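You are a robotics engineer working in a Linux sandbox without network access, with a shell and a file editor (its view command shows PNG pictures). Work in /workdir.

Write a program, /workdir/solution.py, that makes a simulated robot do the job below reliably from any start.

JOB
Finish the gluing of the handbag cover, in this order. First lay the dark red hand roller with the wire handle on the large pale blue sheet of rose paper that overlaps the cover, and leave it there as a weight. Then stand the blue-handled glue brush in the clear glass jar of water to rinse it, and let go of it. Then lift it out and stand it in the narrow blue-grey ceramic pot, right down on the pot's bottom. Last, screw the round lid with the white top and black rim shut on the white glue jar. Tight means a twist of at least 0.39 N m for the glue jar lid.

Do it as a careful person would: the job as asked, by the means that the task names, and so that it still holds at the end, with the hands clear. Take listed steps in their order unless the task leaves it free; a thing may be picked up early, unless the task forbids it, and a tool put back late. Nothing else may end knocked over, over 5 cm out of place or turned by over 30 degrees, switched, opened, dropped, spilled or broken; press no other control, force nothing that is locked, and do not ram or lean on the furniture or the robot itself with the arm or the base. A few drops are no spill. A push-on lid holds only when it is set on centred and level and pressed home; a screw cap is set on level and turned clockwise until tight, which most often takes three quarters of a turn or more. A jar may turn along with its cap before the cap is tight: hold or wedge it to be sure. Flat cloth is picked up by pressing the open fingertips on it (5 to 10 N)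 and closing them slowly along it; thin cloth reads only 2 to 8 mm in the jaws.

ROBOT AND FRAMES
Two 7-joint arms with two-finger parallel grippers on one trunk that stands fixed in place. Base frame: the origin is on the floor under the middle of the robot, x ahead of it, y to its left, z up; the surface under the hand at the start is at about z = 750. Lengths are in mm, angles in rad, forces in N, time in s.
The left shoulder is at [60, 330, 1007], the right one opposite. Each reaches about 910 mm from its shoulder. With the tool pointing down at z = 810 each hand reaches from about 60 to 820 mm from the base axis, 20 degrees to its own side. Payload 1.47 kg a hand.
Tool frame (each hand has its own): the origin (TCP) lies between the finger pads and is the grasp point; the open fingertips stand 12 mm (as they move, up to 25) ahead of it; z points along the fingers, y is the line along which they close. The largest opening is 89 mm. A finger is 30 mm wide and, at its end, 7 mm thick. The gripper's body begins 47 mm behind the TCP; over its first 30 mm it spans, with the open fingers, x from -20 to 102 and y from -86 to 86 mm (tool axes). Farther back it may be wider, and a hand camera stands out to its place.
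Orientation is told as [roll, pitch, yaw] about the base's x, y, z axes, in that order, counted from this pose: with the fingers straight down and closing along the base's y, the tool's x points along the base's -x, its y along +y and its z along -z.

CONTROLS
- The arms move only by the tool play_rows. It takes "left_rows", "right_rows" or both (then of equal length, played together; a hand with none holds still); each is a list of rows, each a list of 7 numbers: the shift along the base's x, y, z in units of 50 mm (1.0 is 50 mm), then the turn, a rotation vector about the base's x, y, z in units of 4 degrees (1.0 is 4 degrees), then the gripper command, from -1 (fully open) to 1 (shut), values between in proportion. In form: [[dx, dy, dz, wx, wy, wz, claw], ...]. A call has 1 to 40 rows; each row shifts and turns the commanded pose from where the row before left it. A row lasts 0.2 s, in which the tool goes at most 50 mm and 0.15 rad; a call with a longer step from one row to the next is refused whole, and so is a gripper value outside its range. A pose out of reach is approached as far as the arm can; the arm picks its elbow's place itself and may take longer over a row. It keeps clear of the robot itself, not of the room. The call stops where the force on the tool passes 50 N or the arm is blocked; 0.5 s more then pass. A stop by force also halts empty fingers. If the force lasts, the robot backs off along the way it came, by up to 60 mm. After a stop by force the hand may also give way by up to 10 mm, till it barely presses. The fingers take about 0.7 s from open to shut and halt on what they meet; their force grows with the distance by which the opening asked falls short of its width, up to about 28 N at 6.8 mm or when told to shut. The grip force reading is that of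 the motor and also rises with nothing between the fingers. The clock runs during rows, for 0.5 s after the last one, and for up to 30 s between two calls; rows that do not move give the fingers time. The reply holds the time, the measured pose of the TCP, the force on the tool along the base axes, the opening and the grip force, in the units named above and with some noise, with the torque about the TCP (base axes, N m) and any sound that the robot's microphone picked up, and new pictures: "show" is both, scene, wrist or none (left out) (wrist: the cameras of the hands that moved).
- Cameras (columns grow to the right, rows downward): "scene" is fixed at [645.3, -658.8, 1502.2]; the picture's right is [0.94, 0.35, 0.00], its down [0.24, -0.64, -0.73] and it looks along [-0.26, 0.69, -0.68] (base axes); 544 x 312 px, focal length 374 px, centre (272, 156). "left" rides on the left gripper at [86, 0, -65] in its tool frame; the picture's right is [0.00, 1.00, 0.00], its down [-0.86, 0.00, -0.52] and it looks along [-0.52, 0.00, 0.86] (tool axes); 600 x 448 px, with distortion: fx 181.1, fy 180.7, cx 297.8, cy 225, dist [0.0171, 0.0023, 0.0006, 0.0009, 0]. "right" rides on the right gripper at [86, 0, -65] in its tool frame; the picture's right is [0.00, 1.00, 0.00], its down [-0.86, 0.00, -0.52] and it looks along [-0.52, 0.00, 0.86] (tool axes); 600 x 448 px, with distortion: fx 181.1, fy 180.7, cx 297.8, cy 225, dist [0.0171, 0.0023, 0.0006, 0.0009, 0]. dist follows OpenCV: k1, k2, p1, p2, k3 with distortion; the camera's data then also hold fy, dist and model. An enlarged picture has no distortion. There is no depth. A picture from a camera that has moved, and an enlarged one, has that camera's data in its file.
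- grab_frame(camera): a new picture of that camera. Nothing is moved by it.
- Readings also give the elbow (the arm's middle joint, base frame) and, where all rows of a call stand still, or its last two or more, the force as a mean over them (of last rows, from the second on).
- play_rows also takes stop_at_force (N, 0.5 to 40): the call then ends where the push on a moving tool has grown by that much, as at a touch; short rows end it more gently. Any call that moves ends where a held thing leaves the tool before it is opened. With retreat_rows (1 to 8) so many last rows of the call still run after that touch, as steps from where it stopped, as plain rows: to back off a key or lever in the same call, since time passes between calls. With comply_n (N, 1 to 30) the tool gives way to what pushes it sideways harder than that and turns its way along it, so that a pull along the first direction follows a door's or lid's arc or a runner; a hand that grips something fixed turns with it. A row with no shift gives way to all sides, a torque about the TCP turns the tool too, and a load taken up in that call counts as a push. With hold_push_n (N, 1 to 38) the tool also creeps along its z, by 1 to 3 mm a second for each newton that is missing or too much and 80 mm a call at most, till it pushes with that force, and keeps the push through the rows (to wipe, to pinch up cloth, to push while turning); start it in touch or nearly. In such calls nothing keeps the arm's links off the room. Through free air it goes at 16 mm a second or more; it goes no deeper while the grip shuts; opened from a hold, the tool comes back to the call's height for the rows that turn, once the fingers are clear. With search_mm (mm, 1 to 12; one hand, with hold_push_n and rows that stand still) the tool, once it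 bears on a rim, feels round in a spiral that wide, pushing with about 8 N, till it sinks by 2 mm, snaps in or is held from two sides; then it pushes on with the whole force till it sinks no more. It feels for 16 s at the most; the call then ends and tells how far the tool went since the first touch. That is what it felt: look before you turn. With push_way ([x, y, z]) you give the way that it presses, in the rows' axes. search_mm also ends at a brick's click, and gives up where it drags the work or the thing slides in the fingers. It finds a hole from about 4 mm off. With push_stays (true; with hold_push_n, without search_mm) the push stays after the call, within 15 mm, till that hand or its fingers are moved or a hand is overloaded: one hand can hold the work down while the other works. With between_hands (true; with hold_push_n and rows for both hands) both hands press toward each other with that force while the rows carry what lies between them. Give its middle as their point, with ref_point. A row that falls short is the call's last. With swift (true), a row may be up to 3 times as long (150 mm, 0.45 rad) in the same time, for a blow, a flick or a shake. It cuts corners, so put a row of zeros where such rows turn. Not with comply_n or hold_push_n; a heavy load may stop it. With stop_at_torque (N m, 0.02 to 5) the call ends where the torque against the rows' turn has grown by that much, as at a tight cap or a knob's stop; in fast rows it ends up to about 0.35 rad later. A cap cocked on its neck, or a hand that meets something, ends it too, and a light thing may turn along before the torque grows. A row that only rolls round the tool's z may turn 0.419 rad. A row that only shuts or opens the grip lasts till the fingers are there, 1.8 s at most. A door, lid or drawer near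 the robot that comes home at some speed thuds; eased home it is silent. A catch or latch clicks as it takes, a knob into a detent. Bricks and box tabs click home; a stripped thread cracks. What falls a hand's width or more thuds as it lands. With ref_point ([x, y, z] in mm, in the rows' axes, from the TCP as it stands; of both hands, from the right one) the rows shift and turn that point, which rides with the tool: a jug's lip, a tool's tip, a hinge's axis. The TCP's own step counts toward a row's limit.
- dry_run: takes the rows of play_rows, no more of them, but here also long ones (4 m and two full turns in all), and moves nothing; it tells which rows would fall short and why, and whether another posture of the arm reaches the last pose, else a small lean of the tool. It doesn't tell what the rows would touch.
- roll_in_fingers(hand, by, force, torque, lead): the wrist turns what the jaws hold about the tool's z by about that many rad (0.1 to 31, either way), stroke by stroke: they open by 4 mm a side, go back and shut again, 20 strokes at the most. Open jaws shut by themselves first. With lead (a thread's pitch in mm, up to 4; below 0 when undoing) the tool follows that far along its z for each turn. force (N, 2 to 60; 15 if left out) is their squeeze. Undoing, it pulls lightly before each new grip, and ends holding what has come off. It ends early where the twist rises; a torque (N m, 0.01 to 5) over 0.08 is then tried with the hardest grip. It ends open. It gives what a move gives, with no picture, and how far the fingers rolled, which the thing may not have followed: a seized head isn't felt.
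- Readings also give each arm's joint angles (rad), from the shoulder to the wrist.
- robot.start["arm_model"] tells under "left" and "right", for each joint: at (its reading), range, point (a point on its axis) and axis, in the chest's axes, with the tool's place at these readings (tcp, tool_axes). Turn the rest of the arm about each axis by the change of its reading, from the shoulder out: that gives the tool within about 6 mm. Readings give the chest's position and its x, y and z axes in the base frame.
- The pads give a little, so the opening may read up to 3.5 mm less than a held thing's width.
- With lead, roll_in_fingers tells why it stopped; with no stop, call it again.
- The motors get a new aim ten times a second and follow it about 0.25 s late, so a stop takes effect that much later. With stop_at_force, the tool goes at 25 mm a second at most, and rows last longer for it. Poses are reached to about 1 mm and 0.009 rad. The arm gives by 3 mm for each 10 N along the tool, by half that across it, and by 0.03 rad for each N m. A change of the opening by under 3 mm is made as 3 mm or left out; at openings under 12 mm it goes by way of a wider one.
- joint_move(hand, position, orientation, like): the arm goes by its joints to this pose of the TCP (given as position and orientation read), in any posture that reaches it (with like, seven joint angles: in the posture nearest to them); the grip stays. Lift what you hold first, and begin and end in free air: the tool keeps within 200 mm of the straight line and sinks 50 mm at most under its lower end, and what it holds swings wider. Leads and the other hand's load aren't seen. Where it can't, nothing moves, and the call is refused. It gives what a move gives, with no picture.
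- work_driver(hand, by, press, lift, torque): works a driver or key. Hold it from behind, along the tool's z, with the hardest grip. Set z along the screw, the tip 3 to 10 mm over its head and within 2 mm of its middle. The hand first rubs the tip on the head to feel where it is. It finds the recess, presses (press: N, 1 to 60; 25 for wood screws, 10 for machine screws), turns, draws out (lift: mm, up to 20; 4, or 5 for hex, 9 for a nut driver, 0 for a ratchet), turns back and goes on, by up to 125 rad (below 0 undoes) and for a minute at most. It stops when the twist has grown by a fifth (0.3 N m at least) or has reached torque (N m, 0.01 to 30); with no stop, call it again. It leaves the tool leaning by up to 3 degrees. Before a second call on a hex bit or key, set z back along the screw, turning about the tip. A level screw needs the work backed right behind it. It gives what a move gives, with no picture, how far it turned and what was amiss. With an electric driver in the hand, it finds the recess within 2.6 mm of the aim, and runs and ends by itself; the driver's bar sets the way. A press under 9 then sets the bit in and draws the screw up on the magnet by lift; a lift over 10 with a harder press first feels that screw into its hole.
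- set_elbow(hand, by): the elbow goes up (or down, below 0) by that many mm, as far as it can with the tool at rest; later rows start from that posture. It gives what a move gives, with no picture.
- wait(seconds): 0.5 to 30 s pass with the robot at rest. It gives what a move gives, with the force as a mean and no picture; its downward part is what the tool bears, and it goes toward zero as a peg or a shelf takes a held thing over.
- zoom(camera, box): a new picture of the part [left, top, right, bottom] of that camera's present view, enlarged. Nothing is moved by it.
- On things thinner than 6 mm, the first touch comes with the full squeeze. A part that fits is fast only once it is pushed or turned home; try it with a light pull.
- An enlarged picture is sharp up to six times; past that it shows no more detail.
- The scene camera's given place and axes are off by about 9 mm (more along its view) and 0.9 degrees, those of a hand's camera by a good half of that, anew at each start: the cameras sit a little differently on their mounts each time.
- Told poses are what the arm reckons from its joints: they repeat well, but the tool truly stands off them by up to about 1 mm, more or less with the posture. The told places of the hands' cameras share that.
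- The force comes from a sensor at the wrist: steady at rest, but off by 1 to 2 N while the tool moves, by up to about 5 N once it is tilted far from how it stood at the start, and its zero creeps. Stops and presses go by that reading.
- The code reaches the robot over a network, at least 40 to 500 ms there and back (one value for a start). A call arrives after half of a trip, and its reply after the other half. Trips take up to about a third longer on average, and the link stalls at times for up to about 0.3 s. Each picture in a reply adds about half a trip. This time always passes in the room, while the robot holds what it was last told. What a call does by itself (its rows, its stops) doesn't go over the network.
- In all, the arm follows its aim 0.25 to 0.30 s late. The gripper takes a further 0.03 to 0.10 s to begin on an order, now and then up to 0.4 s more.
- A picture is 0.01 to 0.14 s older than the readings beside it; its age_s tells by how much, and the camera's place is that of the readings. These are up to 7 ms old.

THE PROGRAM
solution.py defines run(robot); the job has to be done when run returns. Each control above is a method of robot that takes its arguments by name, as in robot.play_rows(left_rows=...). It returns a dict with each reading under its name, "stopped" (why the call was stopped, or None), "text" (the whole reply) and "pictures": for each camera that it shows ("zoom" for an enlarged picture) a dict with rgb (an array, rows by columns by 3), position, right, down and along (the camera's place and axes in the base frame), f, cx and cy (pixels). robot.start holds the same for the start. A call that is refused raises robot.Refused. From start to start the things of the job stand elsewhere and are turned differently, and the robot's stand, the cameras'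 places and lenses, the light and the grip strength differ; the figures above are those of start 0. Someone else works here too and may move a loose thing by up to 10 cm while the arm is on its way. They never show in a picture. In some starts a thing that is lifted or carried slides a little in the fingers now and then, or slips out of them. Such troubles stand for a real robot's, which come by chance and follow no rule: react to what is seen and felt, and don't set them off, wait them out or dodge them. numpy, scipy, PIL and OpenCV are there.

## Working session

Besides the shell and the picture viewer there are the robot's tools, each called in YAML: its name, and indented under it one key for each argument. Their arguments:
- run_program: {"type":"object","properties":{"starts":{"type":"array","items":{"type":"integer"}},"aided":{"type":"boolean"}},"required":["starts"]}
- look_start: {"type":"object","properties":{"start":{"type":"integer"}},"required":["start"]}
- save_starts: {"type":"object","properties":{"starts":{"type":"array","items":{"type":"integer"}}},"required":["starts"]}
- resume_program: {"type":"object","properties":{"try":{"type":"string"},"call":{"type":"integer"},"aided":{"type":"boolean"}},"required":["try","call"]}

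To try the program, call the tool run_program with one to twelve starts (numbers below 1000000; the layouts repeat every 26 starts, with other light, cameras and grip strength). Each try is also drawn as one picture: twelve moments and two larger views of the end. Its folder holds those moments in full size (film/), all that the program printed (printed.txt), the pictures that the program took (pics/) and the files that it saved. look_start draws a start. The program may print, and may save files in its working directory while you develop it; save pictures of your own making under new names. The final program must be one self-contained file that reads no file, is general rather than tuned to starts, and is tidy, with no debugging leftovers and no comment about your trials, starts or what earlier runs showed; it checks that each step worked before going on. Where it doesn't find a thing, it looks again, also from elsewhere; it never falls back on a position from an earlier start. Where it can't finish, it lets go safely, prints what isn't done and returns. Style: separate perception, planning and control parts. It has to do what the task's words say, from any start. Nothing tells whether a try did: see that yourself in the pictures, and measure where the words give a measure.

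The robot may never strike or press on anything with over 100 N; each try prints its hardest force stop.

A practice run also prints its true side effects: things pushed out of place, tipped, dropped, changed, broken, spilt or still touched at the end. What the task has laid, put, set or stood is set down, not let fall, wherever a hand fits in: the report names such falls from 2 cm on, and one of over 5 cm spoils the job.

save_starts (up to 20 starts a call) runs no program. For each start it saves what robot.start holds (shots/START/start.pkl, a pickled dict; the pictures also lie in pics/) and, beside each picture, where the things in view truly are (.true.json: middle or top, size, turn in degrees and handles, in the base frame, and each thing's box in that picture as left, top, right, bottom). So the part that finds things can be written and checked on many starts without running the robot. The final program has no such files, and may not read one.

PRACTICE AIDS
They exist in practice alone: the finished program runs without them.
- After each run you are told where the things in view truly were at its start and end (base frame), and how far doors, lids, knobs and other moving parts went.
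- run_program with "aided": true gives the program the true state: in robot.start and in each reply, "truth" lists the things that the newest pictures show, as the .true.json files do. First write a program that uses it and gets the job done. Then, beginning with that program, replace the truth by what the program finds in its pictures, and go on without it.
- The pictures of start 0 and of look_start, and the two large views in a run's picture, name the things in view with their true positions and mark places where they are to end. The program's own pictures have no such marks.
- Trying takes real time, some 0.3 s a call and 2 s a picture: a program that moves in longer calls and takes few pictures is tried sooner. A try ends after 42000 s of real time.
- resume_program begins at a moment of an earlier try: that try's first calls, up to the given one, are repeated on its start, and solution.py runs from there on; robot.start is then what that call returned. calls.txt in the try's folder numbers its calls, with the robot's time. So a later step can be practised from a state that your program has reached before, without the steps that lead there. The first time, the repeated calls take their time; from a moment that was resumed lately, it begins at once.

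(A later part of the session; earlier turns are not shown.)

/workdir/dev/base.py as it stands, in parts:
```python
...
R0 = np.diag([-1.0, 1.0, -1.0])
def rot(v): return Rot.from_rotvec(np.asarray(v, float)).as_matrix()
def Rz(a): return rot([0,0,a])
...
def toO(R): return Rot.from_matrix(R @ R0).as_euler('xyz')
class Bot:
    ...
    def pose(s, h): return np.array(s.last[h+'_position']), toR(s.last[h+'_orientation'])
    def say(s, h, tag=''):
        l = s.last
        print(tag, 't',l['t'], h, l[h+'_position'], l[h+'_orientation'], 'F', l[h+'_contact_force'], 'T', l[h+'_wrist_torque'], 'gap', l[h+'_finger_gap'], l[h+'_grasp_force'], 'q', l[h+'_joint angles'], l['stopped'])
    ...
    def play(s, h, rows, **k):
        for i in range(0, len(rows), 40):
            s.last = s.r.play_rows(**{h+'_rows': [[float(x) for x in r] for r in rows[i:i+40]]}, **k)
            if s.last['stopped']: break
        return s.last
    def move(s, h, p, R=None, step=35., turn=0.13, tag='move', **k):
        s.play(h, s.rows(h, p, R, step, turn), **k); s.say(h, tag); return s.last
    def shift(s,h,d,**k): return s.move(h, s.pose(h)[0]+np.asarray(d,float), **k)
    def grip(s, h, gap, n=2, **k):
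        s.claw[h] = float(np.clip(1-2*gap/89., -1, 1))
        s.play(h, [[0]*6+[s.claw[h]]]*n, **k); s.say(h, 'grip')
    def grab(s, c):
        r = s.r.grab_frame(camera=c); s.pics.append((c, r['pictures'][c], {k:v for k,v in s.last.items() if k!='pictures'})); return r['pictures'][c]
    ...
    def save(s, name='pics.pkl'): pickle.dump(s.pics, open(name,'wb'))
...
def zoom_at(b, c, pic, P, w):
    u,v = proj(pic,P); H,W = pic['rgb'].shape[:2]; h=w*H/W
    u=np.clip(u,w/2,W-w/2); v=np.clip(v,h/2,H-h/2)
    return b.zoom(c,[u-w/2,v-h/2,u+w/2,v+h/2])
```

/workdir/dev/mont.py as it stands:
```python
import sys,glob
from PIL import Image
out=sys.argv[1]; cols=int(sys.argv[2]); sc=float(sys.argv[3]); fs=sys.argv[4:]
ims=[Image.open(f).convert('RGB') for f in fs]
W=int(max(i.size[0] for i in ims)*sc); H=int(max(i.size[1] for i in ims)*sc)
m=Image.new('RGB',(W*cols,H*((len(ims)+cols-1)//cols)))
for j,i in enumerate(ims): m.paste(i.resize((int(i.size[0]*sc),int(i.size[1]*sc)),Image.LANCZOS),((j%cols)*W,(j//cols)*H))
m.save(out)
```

View /workdir/v/a.png

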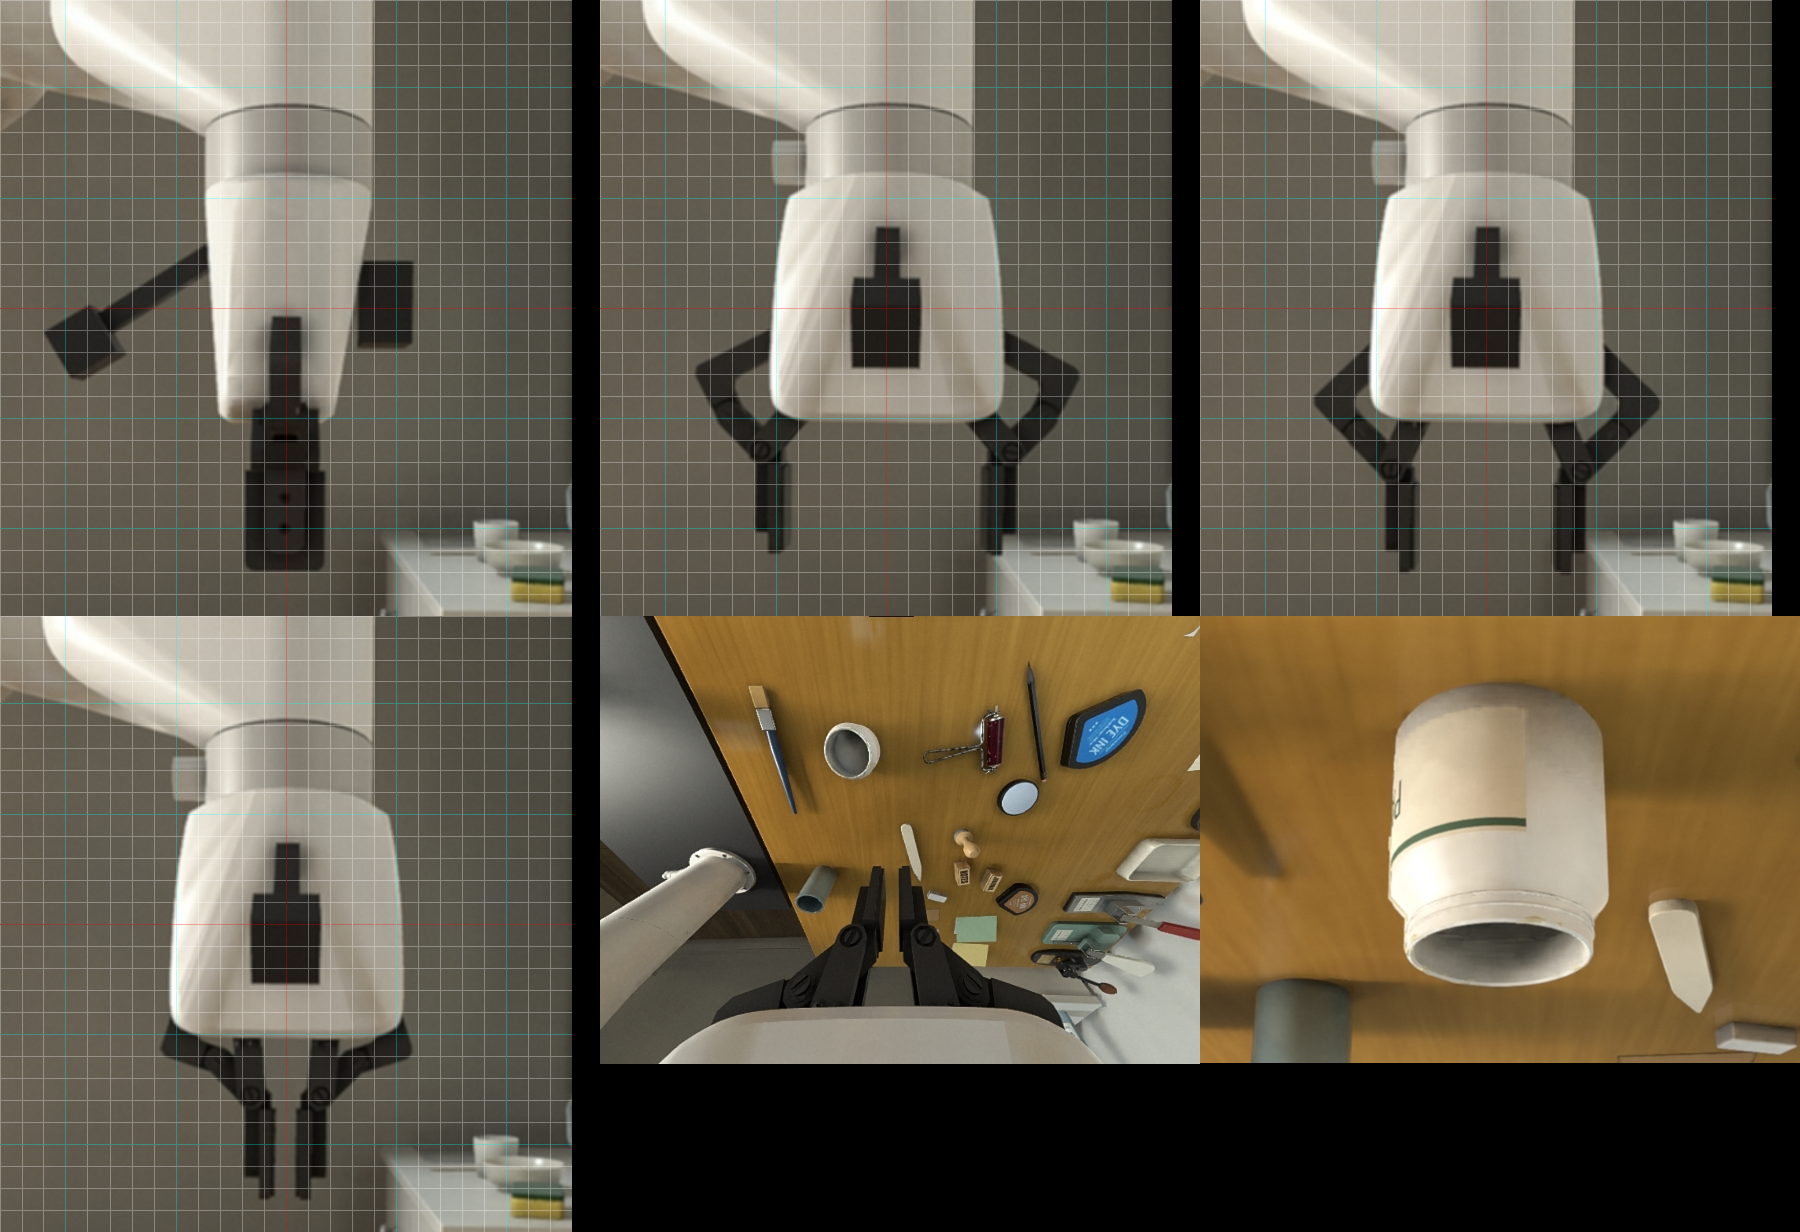

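```bash
cd /workdir/dev && cat >> base.py <<'E'
def tip(gap): return -30.04+math.sqrt(55**2-(gap/2-8.9)**2)
def truth(b,*names,cam='scene'):
    r=b.r.grab_frame(camera=cam)
    for t in (r['truth']['things'] if isinstance(r['truth'],dict) else r['truth']):
        if t['name'] in names: print('   TRUTH',{k:v for k,v in t.items() if k not in('box',)})
def extra(b):
    for l in b.last['text'].split('\n'):
        if not (l.startswith('left_') or l.startswith('right_') or l.startswith('chest') or l.startswith('t:')): print('   TEXT',l[:400])
E
cat > e3.py <<'E'
def run(robot):
    b = Bot(robot); h='right'
    b.move('left',[330,330,1050])
    b.move(h,[660,-164,900],Rz(-0.2)@R0)
    b.grip(h,76)
    b.move(h,[660,-164,790])
    b.move(h,[660,-164,752.5+tip(61)],step=6,stop_at_force=8)
    b.grip(h,0,n=4)
    b.move(h,[660,-164,880],step=20)
    b.last=robot.wait(seconds=1); b.say(h,'wait')
    b.grab(h)
    b.move(h,[394,-85,880],Rz(0.3)@R0)
    b.move(h,[394,-85,852],step=15)
    b.last=robot.wait(seconds=1); b.say(h,'wait')
    b.move(h,[394,-85,825],step=2,stop_at_force=5); extra(b)
    b.last=robot.wait(seconds=1); b.say(h,'wait')
    truth(b,'glue jar','glue jar lid',cam=h)
    for i in range(12):
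        b.play(h,[[0,0,0,0,0,-7.5/4,1]]*4,hold_push_n=8,stop_at_torque=0.3); b.say(h,'turn'); extra(b)
        if i%2==1 or b.last['stopped']: truth(b,'glue jar','glue jar lid',cam=h)
        if b.last['stopped']: break
    b.save()
E
cat base.py e3.py > ../solution.py
```

```text
(no output)
```

run_program:
  starts: [0]
  aided: true

```text
start 0: the program ran to its end; ended at 41 s after 33 calls; force stops 0; side effects: glue jar/cap is still touched; picture: runs/004_start0/film.png
truly, at the start (base frame, mm): brayer middle [547.0, -90.0, 753.0], turned -78.0 degrees; rose paper middle [568.0, 147.0, 751.0], its own corners [[452.0, 203.0, 750.0], [477.0, 57.0, 750.0], [684.0, 92.0, 750.0], [659.0, 238.0, 751.0]], 100% lying open; glue brush middle [270.0, -97.0, 757.0], turned 0.0 degrees; rinse jar top [269.0, 191.0, 755.0], turned -121.0 degrees; brush pot top [287.0, -335.0, 755.0], turned -2.0 degrees; glue jar middle [394.0, -85.0, 787.0], turned -64.0 degrees; rinsing jar middle [269.0, 191.0, 797.0], turned -121.0 degrees; brush pot middle [287.0, -335.0, 792.0], turned -2.0 degrees; bone folder middle [485.0, -284.0, 753.0], turned -76.0 degrees; ink dauber middle [580.0, -240.0, 783.0], turned -90.0 degrees; handbag cover middle [591.0, 175.0, 750.0], turned -80.0 degrees; brayer roller middle [597.0, -79.0, 761.0], turned to 0.0 degrees (shut 0.0, open 360.0); rubber stamp middle [590.0, -325.0, 763.0], turned -78.0 degrees; handbag cover spine middle [580.0, 238.0, 751.0], turned to -0.4 degrees (shut 90.0, open 0.0); eraser middle [545.0, -405.0, 756.0], turned -20.0 degrees; handbag cover back panel middle [569.0, 297.0, 757.0], turned to -7.8 degrees (shut 90.0, open 0.0)
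truly, at the end (base frame, mm): brayer middle [547.0, -90.0, 753.0], turned -78.0 degrees; rose paper middle [568.0, 147.0, 751.0], its own corners [[452.0, 203.0, 750.0], [477.0, 57.0, 750.0], [684.0, 92.0, 750.0], [659.0, 238.0, 751.0]], 100% lying open; glue brush middle [270.0, -97.0, 757.0], turned 0.0 degrees; rinse jar top [269.0, 191.0, 755.0], turned -121.0 degrees; brush pot top [287.0, -335.0, 755.0], turned -2.0 degrees; glue jar middle [397.0, -84.0, 787.0], turned -140.0 degrees; glue jar lid middle [397.0, -84.0, 820.0], turned -40.0 degrees; brayer roller middle [597.0, -79.0, 761.0], turned to 0.0 degrees (shut 0.0, open 360.0); bone folder middle [485.0, -284.0, 753.0], turned -76.0 degrees; ink dauber middle [580.0, -240.0, 783.0], turned -90.0 degrees; pencil middle [657.0, -65.0, 754.0], turned -62.0 degrees; brush pot middle [287.0, -335.0, 792.0], turned -2.0 degrees; rinsing jar middle [269.0, 191.0, 797.0], turned -121.0 degrees; rubber stamp middle [590.0, -325.0, 763.0], turned -78.0 degrees; handbag cover middle [591.0, 175.0, 750.0], turned -80.0 degrees; ink pad lid middle [737.0, -70.0, 762.0], turned -116.0 degrees
truly, parts that move: brayer roller turns from 0 (shut) to 360 (open) degrees: 0 at the start, 0 to 0 on the way, 0 at the end; handbag cover spine turns from 90 (shut) to 0 (open) degrees: -0.4 at the start, -0.4 to -0.4 on the way, -0.4 at the end; handbag cover back panel turns from 90 (shut) to 0 (open) degrees: -7.8 at the start, -7.8 to -7.8 on the way, -7.8 at the end
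96.0, -85.2, 837.4] [-0.003, 0.0, 2.918] F [0.6, -0.9, 7.8] T [-0.14, 0.15, 0.06] gap 60.8 28.0 q [1.236, 0.037, -0.607, 2.419, 0.035, 0.691, 0.826] None
   TEXT right joints allow a turn about the tool's z of: [2.269, -3.84]
turn t 34.5 right [395.7, -85.1, 837.1] [-0.003, 0.0, 2.397] F [-0.8, -1.2, 6.6] T [-0.08, 0.12, 0.06] gap 60.8 28.3 q [1.23, 0.035, -0.6, 2.421, 0.033, 0.689, 1.349] None
   TEXT right joints allow a turn about the tool's z of: [1.745, -4.363]
   TRUTH {'name': 'glue jar', 'centre': [395.0, -85.0, 787.0], 'size': [66.0, 66.0, 74.0], 'yaw': -84.0, 'tilt': 0, 'foot_top_z': [750.0, 824.0]}
   TRUTH {'name': 'glue jar lid', 'centre': [395.0, -85.0, 821.0], 'size': [62.0, 62.0, 12.0], 'yaw': 59.0, 'tilt': 0, 'foot_top_z': [814.0, 827.0]}
turn t 36.0 right [395.9, -84.8, 836.8] [-0.004, -0.002, 1.872] F [1.1, -0.9, 6.4] T [-0.14, 0.17, 0.05] gap 60.8 27.6 q [1.227, 0.037, -0.597, 2.423, 0.031, 0.686, 1.876] None
   TEXT right joints allow a turn about the tool's z of: [1.222, -4.887]
turn t 37.5 right [396.4, -84.3, 836.7] [0.0, -0.002, 1.347] F [0.2, -0.8, 7.8] T [-0.12, -0.07, 0.05] gap 60.8 27.6 q [1.225, 0.04, -0.593, 2.417, 0.037, 0.689, 2.396] None
   TEXT right joints allow a turn about the tool's z of: [0.698, -5.411]
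   TRUTH {'name': 'glue jar', 'centre': [396.0, -84.0, 787.0], 'size': [66.0, 66.0, 74.0], 'yaw': -104.0, 'tilt': 0, 'foot_top_z': [750.0, 824.0]}
   TRUTH {'name': 'glue jar lid', 'centre': [396.0, -84.0, 820.0], 'size': [62.0, 62.0, 12.0], 'yaw': -2.0, 'tilt': 0, 'foot_top_z': [814.0, 827.0]}
turn t 39.3 right [396.9, -83.8, 836.5] [0.0, -0.005, 0.821] F [0.1, 0.1, 9.3] T [-0.08, -0.01, 0.0] gap 60.8 27.3 q [1.222, 0.042, -0.592, 2.417, 0.038, 0.686, 2.922] None
   TEXT right joints allow a turn about the tool's z of: [0.175, -5.934]
turn t 40.4 right [396.6, -84.1, 836.5] [0.0, -0.005, 0.67] F [-0.6, -1.0, 9.8] T [-0.11, 0.03, 0.03] gap 60.8 28.3 q [1.222, 0.04, -0.59, 2.419, 0.035, 0.684, 3.075] None
   TEXT right hand out of reach, approached as far as the arm can: row 2 (row 2: joint 7 at its end (1 is at the shoulder); short by 0.0 mm and 0.105 rad)
   TEXT right joints allow a turn about the tool's z of: [0.0, -6.109]
   TRUTH {'name': 'glue jar', 'centre': [397.0, -84.0, 787.0], 'size': [66.0, 66.0, 74.0], 'yaw': -140.0, 'tilt': 0, 'foot_top_z': [750.0, 824.0]}
   TRUTH {'name': 'glue jar lid', 'centre': [397.0, -84.0, 820.0], 'size': [62.0, 62.0, 12.0], 'yaw': -40.0, 'tilt': 0, 'foot_top_z': [814.0, 827.0]}
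```

```bash
cd /workdir; grep -v "joints allow" runs/004_start0/printed.txt | sed 's/ q \[.*\]//; s/.size.*.yaw/yaw/' | cut -c1-170 | head -42; cat runs/004_start0/calls.txt | tr '\n' ';'
```

```text
move t 2.4 left [329.7, 330.3, 1049.7] [-0.002, -0.002, 0.003] F [-0.1, 0.1, 0.1] T [-0.03, -0.02, 0.01] gap 88.7 0.0 None
move t 5.0 right [661.0, -163.5, 900.6] [-0.002, 0.0, -0.201] F [0.4, 0.3, 0.1] T [-0.05, 0.05, 0.0] gap 88.7 0.1 None
grip t 6.2 right [660.3, -164.2, 900.6] [-0.002, 0.0, -0.201] F [0.0, 0.1, -0.2] T [-0.02, 0.01, 0.0] gap 76.0 0.0 None
move t 7.6 right [660.5, -163.3, 790.0] [-0.002, 0.0, -0.201] F [0.4, 0.2, 0.1] T [-0.04, 0.06, 0.01] gap 76.0 0.1 None
move t 8.9 right [659.0, -164.3, 773.0] [-0.002, 0.0, -0.203] F [0.4, 0.0, 0.2] T [0.01, 0.06, 0.01] gap 76.0 0.0 None
grip t 10.8 right [658.9, -164.2, 772.5] [-0.002, 0.0, -0.203] F [0.2, 0.1, 0.1] T [-0.02, 0.04, 0.0] gap 60.8 27.9 None
move t 12.6 right [660.4, -164.9, 879.7] [-0.002, 0.0, -0.203] F [0.1, 0.0, -0.1] T [-0.02, 0.01, 0.01] gap 60.8 27.9 None
wait t 14.1 right [660.4, -164.7, 879.7] [-0.002, 0.0, -0.203] F [0.0, 0.2, 0.1] T [-0.04, 0.01, 0.0] gap 60.8 27.7 None
move t 16.5 right [393.6, -84.3, 879.7] [0.0, -0.003, 0.3] F [0.1, -0.1, 0.0] T [0.01, 0.03, 0.0] gap 60.8 27.6 None
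move t 17.5 right [394.5, -85.3, 851.9] [0.0, -0.002, 0.3] F [0.2, 0.2, 0.0] T [-0.02, 0.03, 0.0] gap 60.8 27.7 None
wait t 19.1 right [394.4, -85.3, 852.2] [0.0, -0.003, 0.3] F [0.3, 0.3, 0.0] T [-0.05, 0.06, 0.0] gap 60.8 27.3 None
move t 20.9 right [394.7, -84.8, 846.3] [0.0, -0.003, 0.3] F [0.3, -0.1, 0.0] T [0.01, 0.05, 0.0] gap 60.8 27.6 stopped in row 6 (right hand): the force on the tool chang
   TEXT stopped in row 6 (right hand): the force on the tool changed by as much as was asked; the commanded pose now lies on the row's line, as far along as the tool got
wait t 22.4 right [394.8, -84.7, 846.5] [0.0, -0.003, 0.3] F [0.0, 0.0, 0.1] T [-0.01, 0.05, 0.0] gap 60.8 27.9 None
   TRUTH {'name': 'glue jar', 'centre': [394.0, -85.0, 787.0], yaw': -63.0, 'tilt': 0, 'foot_top_z': [750.0, 824.0]}
   TRUTH {'name': 'glue jar lid', 'centre': [395.0, -85.0, 830.0], yaw': -62.0, 'tilt': 0, 'foot_top_z': [824.0, 837.0]}
turn t 24.0 right [395.5, -84.3, 839.3] [0.0, -0.004, -0.218] F [-2.2, -2.0, 11.1] T [-0.12, 0.11, 0.06] gap 60.8 28.0 None
turn t 25.5 right [396.0, -84.7, 839.0] [0.0, -0.003, -0.745] F [0.8, -0.7, 7.9] T [-0.12, 0.15, 0.06] gap 60.8 27.9 None
   TRUTH {'name': 'glue jar', 'centre': [396.0, -85.0, 787.0], yaw': -73.0, 'tilt': 0, 'foot_top_z': [750.0, 824.0]}
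   TRUTH {'name': 'glue jar lid', 'centre': [396.0, -85.0, 823.0], yaw': -121.0, 'tilt': 0, 'foot_top_z': [816.0, 829.0]}
turn t 27.1 right [395.9, -84.8, 838.6] [0.0, -0.002, -1.271] F [1.2, -0.9, 8.0] T [-0.12, 0.16, 0.06] gap 60.8 27.8 None
turn t 28.5 right [395.6, -85.2, 838.3] [0.0, -0.002, -1.796] F [1.5, -0.2, 5.5] T [-0.09, 0.07, 0.04] gap 60.8 28.2 None
   TRUTH {'name': 'glue jar', 'centre': [396.0, -86.0, 787.0], yaw': -76.0, 'tilt': 0, 'foot_top_z': [750.0, 824.0]}
   TRUTH {'name': 'glue jar lid', 'centre': [396.0, -86.0, 822.0], yaw': 178.0, 'tilt': 0, 'foot_top_z': [816.0, 828.0]}
turn t 30.1 right [396.0, -85.0, 838.1] [-0.002, -0.002, -2.318] F [0.8, -0.4, 5.7] T [-0.07, 0.06, 0.03] gap 60.8 27.6 None
turn t 31.5 right [396.1, -85.0, 837.8] [-0.001, 0.0, -2.844] F [0.6, -0.6, 7.6] T [-0.14, 0.12, 0.06] gap 60.8 27.6 None
   TRUTH {'name': 'glue jar', 'centre': [396.0, -85.0, 787.0], yaw': -81.0, 'tilt': 0, 'foot_top_z': [750.0, 824.0]}
   TRUTH {'name': 'glue jar lid', 'centre': [396.0, -85.0, 821.0], yaw': 118.0, 'tilt': 0, 'foot_top_z': [815.0, 828.0]}
turn t 33.0 right [396.0, -85.2, 837.4] [-0.003, 0.0, 2.918] F [0.6, -0.9, 7.8] T [-0.14, 0.15, 0.06] gap 60.8 28.0 None
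turn t 34.5 right [395.7, -85.1, 837.1] [-0.003, 0.0, 2.397] F [-0.8, -1.2, 6.6] T [-0.08, 0.12, 0.06] gap 60.8 28.3 None
   TRUTH {'name': 'glue jar', 'centre': [395.0, -85.0, 787.0], yaw': -84.0, 'tilt': 0, 'foot_top_z': [750.0, 824.0]}
   TRUTH {'name': 'glue jar lid', 'centre': [395.0, -85.0, 821.0], yaw': 59.0, 'tilt': 0, 'foot_top_z': [814.0, 827.0]}
turn t 36.0 right [395.9, -84.8, 836.8] [-0.004, -0.002, 1.872] F [1.1, -0.9, 6.4] T [-0.14, 0.17, 0.05] gap 60.8 27.6 None
turn t 37.5 right [396.4, -84.3, 836.7] [0.0, -0.002, 1.347] F [0.2, -0.8, 7.8] T [-0.12, -0.07, 0.05] gap 60.8 27.6 None
   TRUTH {'name': 'glue jar', 'centre': [396.0, -84.0, 787.0], yaw': -104.0, 'tilt': 0, 'foot_top_z': [750.0, 824.0]}
   TRUTH {'name': 'glue jar lid', 'centre': [396.0, -84.0, 820.0], yaw': -2.0, 'tilt': 0, 'foot_top_z': [814.0, 827.0]}
turn t 39.3 right [396.9, -83.8, 836.5] [0.0, -0.005, 0.821] F [0.1, 0.1, 9.3] T [-0.08, -0.01, 0.0] gap 60.8 27.3 None
turn t 40.4 right [396.6, -84.1, 836.5] [0.0, -0.005, 0.67] F [-0.6, -1.0, 9.8] T [-0.11, 0.03, 0.03] gap 60.8 28.3 None
   TEXT right hand out of reach, approached as far as the arm can: row 2 (row 2: joint 7 at its end (1 is at the shoulder); short by 0.0 mm and 0.105 rad)
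   TRUTH {'name': 'glue jar', 'centre': [397.0, -84.0, 787.0], yaw': -140.0, 'tilt': 0, 'foot_top_z': [750.0, 824.0]}
   TRUTH {'name': 'glue jar lid', 'centre': [397.0, -84.0, 820.0], yaw': -40.0, 'tilt': 0, 'foot_top_z': [814.0, 827.0]}
1 2.4 s play_rows;2 5.0 s play_rows;3 6.2 s play_rows;4 7.6 s play_rows;5 8.9 s play_rows;6 10.8 s play_rows;7 12.6 s play_rows;8 14.1 s wait;9 14.2 s grab_frame;10 16.5 s play_rows;11 17.5 s play_rows;12 19.1 s wait;13 20.9 s play_rows;14 22.4 s wait;15 22.5 s grab_frame;16 24.0 s play_rows;17 25.5 s play_rows;18 25.6 s grab_frame;19 27.1 s play_rows;20 28.5 s play_rows;21 28.5 s grab_frame;22 30.1 s play_rows;23 31.5 s play_rows;24 31.6 s grab_frame;25 33.0 s play_rows;26 34.5 s play_rows;27 34.5 s grab_frame;28 36.0 s play_rows;29 37.5 s play_rows;30 37.6 s grab_frame;31 39.3 s play_rows;32 40.4 s play_rows;33 40.5 s grab_frame;
```

```bash
cd /workdir/dev && cat >> base.py <<'E'
import builtins
_log=open('log.txt','w')
def print(*a): builtins.print(*a,file=_log,flush=True)
def lean(az, th, cam_down=True):
    """tool pointing toward azimuth az, th from straight down; camera on the lower side or the upper"""
    if cam_down: return Rz(az)@rot([0,-th,0])@R0
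    return Rz(az)@rot([0,-th,0])@Rz(math.pi)@R0
def jm(b,h,p,R,like=None):
    k={} if like is None else {'like':like}
    b.last=b.r.joint_move(hand=h,position=[float(x) for x in p],orientation=[float(x) for x in toO(R)],**k); b.say(h,'jm')
def wait(b,h,s=1): b.last=b.r.wait(seconds=s); b.say(h,'wait')
E
cat > show.sh <<'E'
#!/bin/bash
d=$(ls -d /workdir/runs/* | tail -1); [ -n "$1" ] && d=$(ls -d /workdir/runs/$1*|tail -1)
echo $d; grep -v "joints allow" $d/log.txt | sed 's/ q \[[^]]*\]//; s/.size.: \[[^]]*\], //; s/, /,/g; s/ None$//; s/stopped in row/STOP/' | cut -c1-${2:-160}
E
chmod +x show.sh
cat > e4.py <<'E'
def run(robot):
    b = Bot(robot); h='right'; D=math.radians
    b.move('left',[330,400,1050])
    a=np.array([math.cos(D(12.5)),math.sin(D(12.5)),0]); c=np.array([597,-79,761.])
    g=c-a*39
    b.move(h,[g[0],g[1],880],Rz(D(12.5))@R0); b.grip(h,30)
    b.move(h,[g[0],g[1],790]); b.move(h,[g[0],g[1],770],step=4,stop_at_force=4); wait(b,h)
    b.shift(h,[0,0,1.5]); b.grip(h,0,n=4); b.shift(h,[0,0,40],step=10); wait(b,h)
    truth(b,'brayer','brayer roller',cam=h)
    a2=np.array([math.cos(D(10)),math.sin(D(10)),0]); t=np.array([568,147,0])+a2*5
    b.move(h,[t[0],t[1],815],Rz(D(10))@R0,step=25); truth(b,'brayer','brayer roller',cam=h)
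    b.move(h,[t[0],t[1],770],step=4,stop_at_force=3); wait(b,h); truth(b,'brayer','brayer roller',cam=h)
    b.grip(h,30,n=3); b.shift(h,[0,0,130]); truth(b,'brayer','brayer roller','rose paper',cam=h)
    # brush
    R=lean(D(90),D(45),False); G=np.array([270,-97-87.5+32,760.]); loc=np.array([-9,0,24.5-6])
    p=G-R@loc
    b.move(h,[450,-100,1000]); jm(b,h,p+[0,0,200],R)
    b.move(h,p+[0,0,25]); b.grab(h)
    b.move(h,p-[0,0,6],step=4,stop_at_force=4); wait(b,h)
    b.shift(h,[0,0,1.5]); b.grip(h,0,n=4); b.shift(h,[0,0,60],step=10); wait(b,h); truth(b,'glue brush',cam=h)
    b.shift(h,[0,0,200])
    Gl=np.array([269,191,755.]); R=lean(D(60),D(45),True)
    b.move(h,np.array([300,0,1030]),lean(D(-90),D(45),True)); truth(b,'glue brush',cam=h)
    b.move(h,np.array([300,0,1030]),lean(D(-10),D(45),True))
    b.move(h,Gl+[0,0,143+120]-R@loc,R); truth(b,'glue brush',cam=h); b.grab(h); b.grab('left')
    b.move(h,Gl+[0,0,143+20]-R@loc,step=15,stop_at_force=4)
    b.move(h,Gl+[0,0,143-10]-R@loc,step=3,stop_at_force=3); wait(b,h); truth(b,'glue brush',cam=h)
    b.grip(h,60,n=4); truth(b,'glue brush',cam=h); wait(b,h); truth(b,'glue brush',cam=h)
    b.shift(h,-R[:,2]*100); truth(b,'glue brush','rinsing jar',cam=h); pic=b.grab(h); zoom_at(b,h,pic,Gl+[0,0,90],260)
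    b.save()
E
cat base.py e4.py > ../solution.py
```

```text
(no output)
```

run_program:
  starts: [0]
  aided: true

```text
start 0: the program ran to its end; ended at 69 s after 50 calls; force stops 0; side effects: none; picture: runs/005_start0/film.png
truly, at the start (base frame, mm): brayer middle [547.0, -90.0, 753.0], turned -78.0 degrees; rose paper middle [568.0, 147.0, 751.0], its own corners [[452.0, 203.0, 750.0], [477.0, 57.0, 750.0], [684.0, 92.0, 750.0], [659.0, 238.0, 751.0]], 100% lying open; glue brush middle [270.0, -97.0, 757.0], turned 0.0 degrees; rinse jar top [269.0, 191.0, 755.0], turned -121.0 degrees; brush pot top [287.0, -335.0, 755.0], turned -2.0 degrees; glue jar middle [394.0, -85.0, 787.0], turned -64.0 degrees; rinsing jar middle [269.0, 191.0, 797.0], turned -121.0 degrees; brush pot middle [287.0, -335.0, 792.0], turned -2.0 degrees; bone folder middle [485.0, -284.0, 753.0], turned -76.0 degrees; ink dauber middle [580.0, -240.0, 783.0], turned -90.0 degrees; handbag cover middle [591.0, 175.0, 750.0], turned -80.0 degrees; brayer roller middle [597.0, -79.0, 761.0], turned to 0.0 degrees (shut 0.0, open 360.0); rubber stamp middle [590.0, -325.0, 763.0], turned -78.0 degrees; handbag cover spine middle [580.0, 238.0, 751.0], turned to -0.4 degrees (shut 90.0, open 0.0); eraser middle [545.0, -405.0, 756.0], turned -20.0 degrees; handbag cover back panel middle [569.0, 297.0, 757.0], turned to -7.8 degrees (shut 90.0, open 0.0)
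truly, at the end (base frame, mm): brayer middle [561.0, 147.0, 754.0], turned -79.0 degrees; rose paper middle [568.0, 150.0, 751.0], its own corners [[452.0, 206.0, 750.0], [477.0, 60.0, 750.0], [684.0, 94.0, 750.0], [660.0, 240.0, 751.0]], 100% lying open; glue brush middle [260.0, 176.0, 832.0], turned 145.0 degrees; rinse jar top [269.0, 191.0, 755.0], turned -121.0 degrees; brush pot top [287.0, -335.0, 755.0], turned -2.0 degrees; glue jar middle [394.0, -85.0, 787.0], turned -64.0 degrees; rinsing jar middle [269.0, 191.0, 797.0], turned -121.0 degrees; handbag cover top strip middle [561.0, 353.0, 758.0], turned to 97.9 degrees (shut 90.0, open 0.0); handbag cover flap middle [566.0, 325.0, 750.0], turned to 90.4 degrees (shut 90.0, open 0.0); handbag cover back panel middle [570.0, 299.0, 757.0], turned to -8.1 degrees (shut 90.0, open 0.0); handbag cover spine middle [580.0, 240.0, 750.0], turned to -0.1 degrees (shut 90.0, open 0.0); emery board middle [625.0, 456.0, 751.0], turned -89.0 degrees; handbag cover middle [591.0, 177.0, 750.0], turned -80.0 degrees; brayer roller middle [612.0, 156.0, 762.0], turned to 0.8 degrees (shut 0.0, open 360.0)
truly, parts that move: brayer roller turns from 0 (shut) to 360 (open) degrees: 0 at the start, -1.1 to 0.9 on the way, 0.8 at the end; handbag cover spine turns from 90 (shut) to 0 (open) degrees: -0.4 at the start, -0.4 to -0.1 on the way, -0.1 at the end; handbag cover back panel turns from 90 (shut) to 0 (open) degrees: -7.8 at the start, -8.1 to -7.8 on the way, -8.1 at the end; handbag cover top strip turns from 90 (shut) to 0 (open) degrees: 97.9 at the start, 97.9 to 97.9 on the way, 97.9 at the end; handbag cover flap turns from 90 (shut) to 0 (open) degrees: 90.4 at the start, 90.4 to 90.4 on the way, 90.4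 at the end
```

```bash
/workdir/dev/show.sh
```

```text
/workdir/runs/005_start0
move t 2.8 left [329.2,400.5,1050.1] [-0.002,-0.002,0.003] F [-0.1,-0.1,-0.1] T [0.0,-0.02,-0.01] gap 88.7 0.0
move t 5.2 right [559.0,-87.7,880.5] [0.002,0.002,0.218] F [0.5,0.2,0.4] T [-0.04,0.06,0.0] gap 88.7 0.6
grip t 6.6 right [559.1,-87.4,880.0] [0.003,0.003,0.218] F [0.1,0.0,0.0] T [0.0,0.02,0.0] gap 30.4 0.0
move t 7.8 right [558.5,-87.4,790.2] [0.003,0.003,0.218] F [0.0,0.4,-0.3] T [-0.04,0.02,-0.01] gap 30.4 0.0
move t 9.7 right [559.1,-87.0,774.8] [0.002,0.003,0.218] F [0.2,-0.3,0.4] T [-0.02,0.03,-0.01] gap 30.4 0.1 STOP 6 (right hand): the force on the tool changed b
wait t 11.3 right [559.1,-87.1,774.8] [0.003,0.002,0.218] F [0.1,0.0,0.3] T [-0.01,0.05,-0.01] gap 30.4 0.1
move t 12.1 right [558.7,-86.5,776.0] [0.003,0.002,0.22] F [0.2,0.1,0.0] T [-0.01,0.03,0.0] gap 30.4 0.0
grip t 13.7 right [558.7,-86.7,776.0] [0.003,0.002,0.22] F [0.0,0.3,0.1] T [-0.01,0.02,0.0] gap 11.6 27.8
move t 15.1 right [559.2,-87.4,816.0] [0.003,0.003,0.218] F [0.1,0.0,-0.9] T [-0.01,0.05,0.01] gap 11.6 27.8
wait t 16.7 right [559.2,-87.2,816.2] [0.003,0.003,0.218] F [0.0,0.2,-0.6] T [-0.04,0.01,0.0] gap 11.6 27.9
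   TRUTH {'name': 'brayer','centre': [548.0,-91.0,794.0],'yaw': -77.0,'tilt': 5,'foot_top_z': [784.0,804.0]}
   TRUTH {'name': 'brayer roller','centre': [598.0,-79.0,801.0],'moves': 'turns','axis': [0.23,-0.97,0.0],'pivot': [598.0,-79.0,801.0],'now': -0.1,'shut_open': 
move t 19.5 right [572.7,148.0,815.4] [-0.005,-0.003,0.176] F [0.1,0.2,-0.8] T [-0.02,0.03,0.0] gap 11.6 28.5
   TRUTH {'name': 'brayer','centre': [561.0,144.0,793.0],'yaw': -79.0,'tilt': 5,'foot_top_z': [782.0,803.0]}
   TRUTH {'name': 'brayer roller','centre': [612.0,154.0,800.0],'moves': 'turns','axis': [0.19,-0.98,0.01],'pivot': [612.0,154.0,800.0],'now': -0.1,'shut_open':
move t 22.6 right [573.4,148.0,776.7] [-0.003,-0.003,0.176] F [0.1,0.4,0.1] T [-0.04,0.03,0.0] gap 11.6 27.6 STOP 12 (right hand): the force on the tool changed
wait t 24.2 right [573.3,148.0,776.7] [-0.003,-0.003,0.176] F [0.0,0.3,0.1] T [-0.03,0.01,0.0] gap 11.6 28.2
   TRUTH {'name': 'brayer','centre': [562.0,144.0,754.0],'yaw': -79.0,'tilt': 5,'foot_top_z': [743.0,765.0]}
   TRUTH {'name': 'brayer roller','centre': [612.0,154.0,762.0],'moves': 'turns','axis': [0.19,-0.98,0.01],'pivot': [612.0,154.0,762.0],'now': -0.1,'shut_open':
grip t 25.8 right [573.3,147.9,776.7] [-0.003,-0.003,0.176] F [0.1,0.1,-0.2] T [-0.02,0.02,0.0] gap 30.0 0.1
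move t 27.3 right [572.6,147.7,906.9] [-0.003,-0.005,0.176] F [0.0,0.1,0.3] T [-0.01,0.01,0.01] gap 30.0 0.0
   TRUTH {'name': 'brayer','centre': [561.0,147.0,754.0],'yaw': -79.0,'tilt': 5,'foot_top_z': [743.0,765.0]}
   TRUTH {'name': 'rose paper','centre': [568.0,150.0,751.0],'corners': [[684.0,94.0,750.0],[660.0,240.0,751.0],[452.0,206.0,750.0],[477.0,60.0,750.0]],'top_z':
   TRUTH {'name': 'brayer roller','centre': [612.0,156.0,762.0],'moves': 'turns','axis': [0.19,-0.98,0.0],'pivot': [612.0,156.0,762.0],'now': 0.8,'shut_open': [
move t 30.0 right [450.5,-100.2,999.5] [-0.003,-0.005,0.176] F [0.2,0.1,0.1] T [-0.02,0.03,0.0] gap 30.0 0.1
jm t 31.9 right [269.3,-159.2,979.4] [0.002,0.784,-1.572] F [0.1,-0.6,0.7] T [-0.03,0.06,-0.05] gap 30.0 0.1
move t 33.5 right [270.4,-158.7,804.5] [0.002,0.785,-1.569] F [0.1,-0.4,0.6] T [-0.05,0.07,-0.05] gap 30.0 0.1
move t 35.9 right [271.2,-159.8,778.5] [0.002,0.784,-1.569] F [0.0,-0.7,1.2] T [-0.03,0.04,-0.08] gap 30.0 0.2 STOP 8 (right hand): the force on the tool change
wait t 37.5 right [271.0,-159.7,778.6] [0.003,0.784,-1.569] F [-0.1,-0.6,0.6] T [-0.01,0.04,-0.08] gap 30.0 0.0
move t 38.3 right [270.7,-159.9,779.9] [0.002,0.784,-1.569] F [0.0,-0.4,0.6] T [-0.04,0.05,-0.07] gap 30.0 0.1
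grip t 40.1 right [270.7,-159.9,780.0] [0.003,0.784,-1.569] F [0.0,-0.4,0.5] T [-0.03,0.06,-0.07] gap 8.7 27.6
move t 41.9 right [270.4,-160.2,839.6] [0.003,0.784,-1.569] F [0.2,-0.4,0.3] T [-0.02,0.08,-0.05] gap 8.7 27.8
wait t 43.5 right [270.5,-160.0,839.5] [0.003,0.784,-1.569] F [0.2,-0.4,0.4] T [-0.04,0.08,-0.04] gap 8.7 27.8
   TRUTH {'name': 'glue brush','centre': [270.0,-97.0,817.0],'yaw': 1.0,'tilt': 87,'foot_top_z': [806.0,828.0]}
move t 45.4 right [270.3,-160.3,1040.0] [0.001,0.782,-1.569] F [0.0,-0.6,0.5] T [-0.03,0.05,-0.06] gap 8.7 27.8
move t 48.6 right [300.9,-0.5,1030.0] [0.005,-0.78,-1.578] F [-0.1,0.7,-0.8] T [-0.13,-0.04,0.02] gap 8.7 27.8
   TRUTH {'name': 'glue brush','centre': [300.0,-23.0,967.0],'yaw': -1.0,'tilt': 3,'foot_top_z': [879.0,1054.0]}
move t 51.6 right [298.6,-0.1,1029.2] [-0.004,-0.787,-0.17] F [-0.3,0.5,0.1] T [-0.05,0.0,-0.04] gap 8.7 27.8
move t 54.2 right [260.1,174.1,1025.6] [0.005,-0.787,1.042] F [0.0,-0.3,0.8] T [-0.07,0.09,-0.03] gap 8.7 28.2
   TRUTH {'name': 'glue brush','centre': [273.0,194.0,962.0],'yaw': 146.0,'tilt': 3,'foot_top_z': [874.0,1050.0]}
move t 59.4 right [260.2,174.5,925.0] [0.004,-0.787,1.042] F [-0.2,-0.2,0.6] T [-0.05,0.06,-0.04] gap 8.7 28.3
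move t 61.8 right [259.0,174.4,905.9] [0.004,-0.787,1.042] F [-0.2,0.0,0.6] T [-0.05,0.07,-0.05] gap 8.7 28.7 STOP 9 (right hand): the force on the tool changed
wait t 63.4 right [259.1,174.4,905.9] [0.005,-0.787,1.042] F [-0.2,-0.1,0.6] T [-0.05,0.06,-0.06] gap 8.7 27.9
   TRUTH {'name': 'glue brush','centre': [271.0,194.0,843.0],'yaw': 145.0,'tilt': 2,'foot_top_z': [755.0,930.0]}
grip t 65.3 right [258.5,174.1,905.9] [0.003,-0.786,1.042] F [0.0,-0.4,0.5] T [-0.02,0.08,-0.03] gap 60.4 0.0
   TRUTH {'name': 'glue brush','centre': [260.0,176.0,832.0],'yaw': 146.0,'tilt': 31,'foot_top_z': [753.0,911.0]}
wait t 67.0 right [258.5,174.1,905.9] [0.003,-0.786,1.042] F [0.0,-0.3,0.6] T [-0.04,0.08,-0.03] gap 60.4 0.0
   TRUTH {'name': 'glue brush','centre': [260.0,176.0,832.0],'yaw': 145.0,'tilt': 31,'foot_top_z': [753.0,911.0]}
move t 68.5 right [223.5,112.6,977.0] [-0.002,-0.787,1.049] F [-0.3,-0.4,0.7] T [-0.04,0.06,-0.05] gap 60.4 0.1
   TRUTH {'name': 'glue brush','centre': [260.0,176.0,832.0],'yaw': 145.0,'tilt': 31,'foot_top_z': [753.0,911.0]}
   TRUTH {'name': 'rinsing jar','centre': [269.0,191.0,797.0],'yaw': -121.0,'tilt': 0,'foot_top_z': [750.0,845.0]}
```

```bash
cd /workdir; ls runs/005_start0/pics/*.png | xargs -n1 basename | tr '\n' ' '; P=runs/005_start0/pics; f=($(ls $P/*.png)); python3 dev/mont.py v/a.png 3 0.9 ${f[3]} ${f[6]} ${f[8]} ${f[10]} ${f[12]} ${f[13]} ${f[14]} ${f[17]} ${f[-1]}
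```

```text
000_left.png 000_right.png 000_scene.png 014_right.png 016_right.png 020_right.png 023_right.png 028_right.png 037_right.png 041_right.png 045_right.png 046_right.png 047_left.png 052_right.png 055_right.png 057_right.png 059_right.png 060_right.png 061_zoom.png 
```

View /workdir/v/a.png

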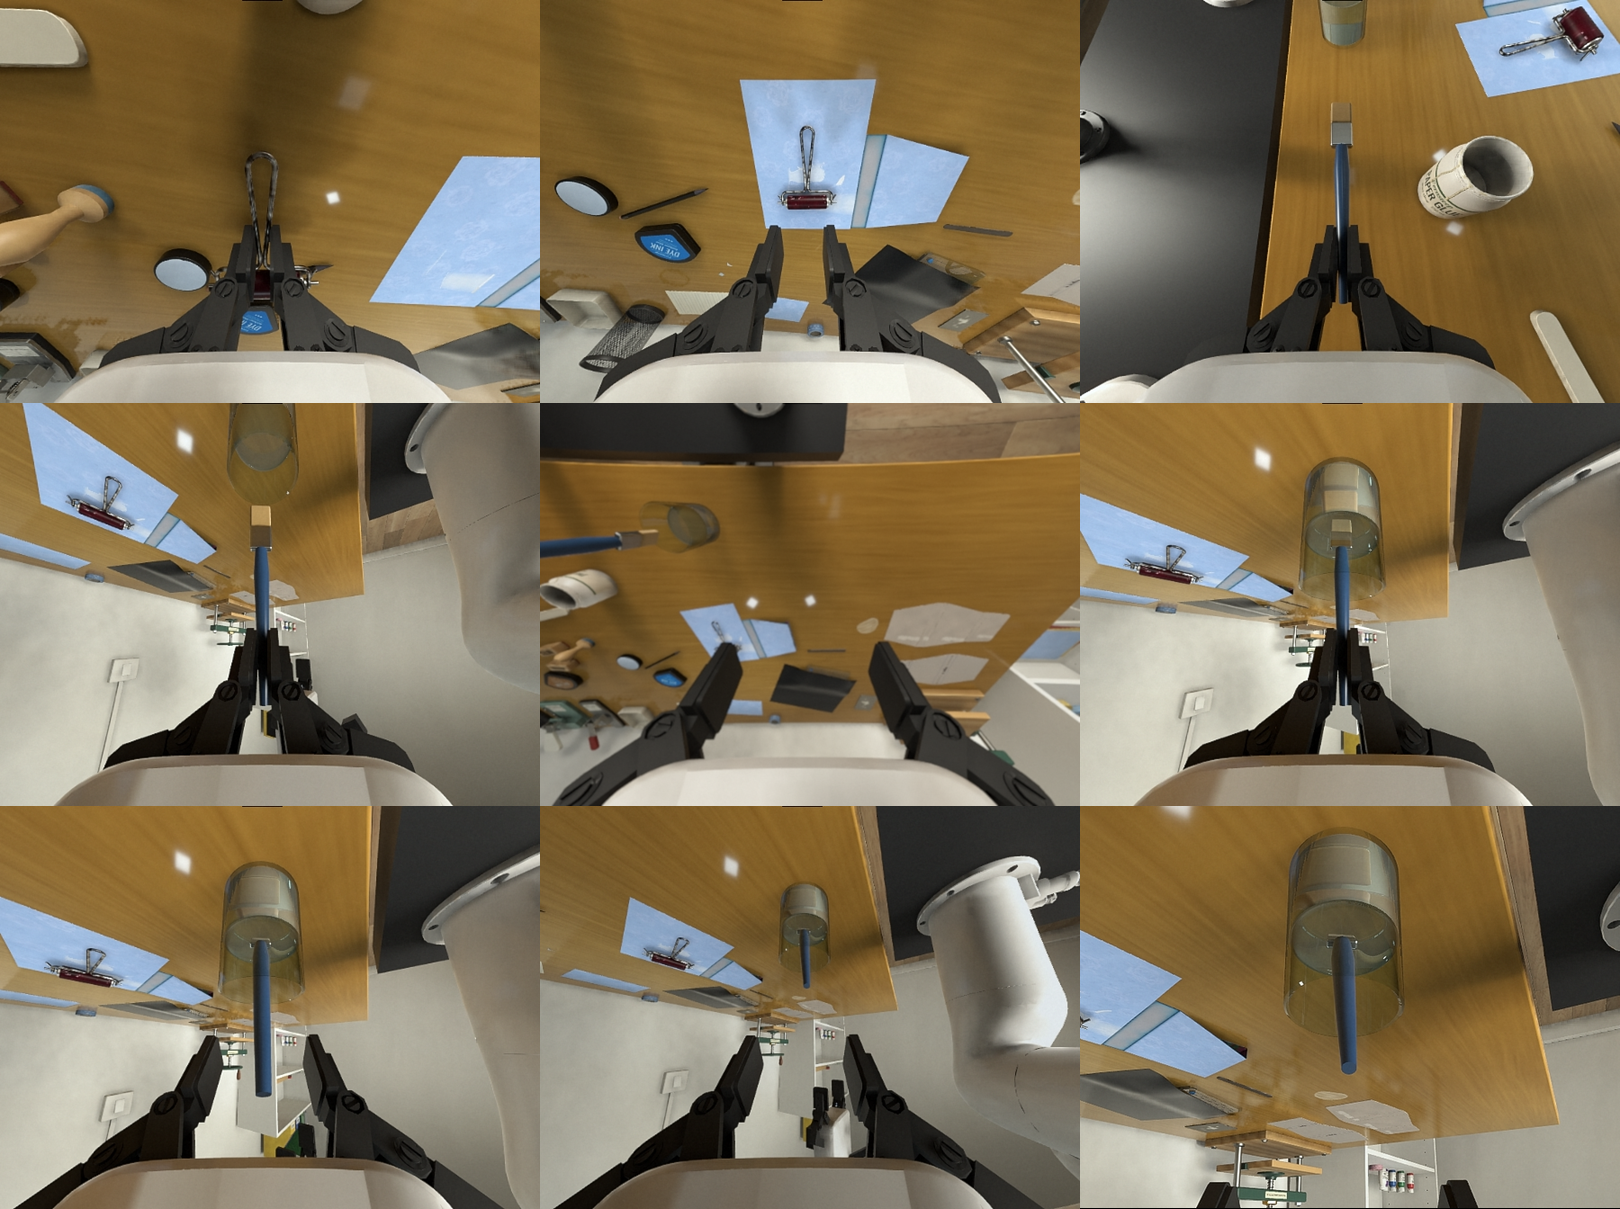

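```bash
cd /workdir/dev && cat > e5.py <<'E'
def run(robot):
    b = Bot(robot); h='right'; D=math.radians
    J=np.array([394,-85,0.]); az=D(-70)
    RL=lean(az,D(50)); pL=J+[0,0,789]-RL@[-2,0,11]
    b.move('left',[330,250,1050]); b.move(h,[450,-300,1050])
    jm(b,'left',pL-RL[:,2]*80+[0,0,60],RL)
    lam=D(15); R=lean(D(45),lam); loc=np.array([3,0,17.5]); L=np.array([660,-164,759.3])
    jm(b,h,L-R@loc+[0,0,150],R,like=[0.58,0.6,-0.5,1.3,0.35,1.5,2.6])
    b.grip(h,76); b.move(h,L-R@loc+[0,0,15])
    b.move(h,L-R@loc-[0,0,5],step=3,stop_at_force=4); b.shift(h,[0,0,1.2]); b.grip(h,0,n=4)
    p,R=b.pose(h); loc=R.T@(np.array([660,-164,750.])-p); print(loc)
    b.shift(h,[0,0,100],step=20); truth(b,'glue jar lid',cam=h)
    b.move('left',pL-RL[:,2]*60); b.grab('left'); b.move('left',pL,step=10,stop_at_force=5); b.grab('left'); b.grip('left',0,n=4); truth(b,'glue jar',cam='left')
    def P(a,z): 
        R=lean(az+math.pi+a,lam); return J+[0,0,z]-R@loc,R
    p,R=P(D(25),850); b.move(h,p+[70,-80,0],R); b.grab(h); b.move(h,p,R,step=15); b.grab(h); b.grab('left')
    zoom_at(b,'scene',robot.start['pictures']['scene'],J+[0,0,860],130)
    b.move(h,*P(D(25),827),step=10); b.move(h,*P(D(25),827))
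    b.play(h,[[0,0,0,0,0,0,1]]*5,hold_push_n=8,search_mm=4,push_way=[0,0,-1]); b.say(h,'search'); extra(b); truth(b,'glue jar','glue jar lid',cam='left')
    def axis():
        p,R=b.pose(h); return [float(x) for x in R@loc]
    for i in range(14):
        b.play(h,[[0,0,0,0,0,-5/4,1]]*10,hold_push_n=6,push_way=[0,0,-1],ref_point=axis(),stop_at_torque=0.55); b.say(h,'turn'); extra(b); st=b.last['stopped']
        wait(b,h); b.say('left'); truth(b,'glue jar','glue jar lid',cam='left')
        if st: break
        b.grip(h,74,n=2)
        p,R=b.pose(h); z=(p+R@loc)[2]
        b.move(h,*P(D(25),z+0.3)); b.grip(h,0,n=3)
    b.save()
E
cat base.py e5.py > ../solution.py
```

```text
(no output)
```

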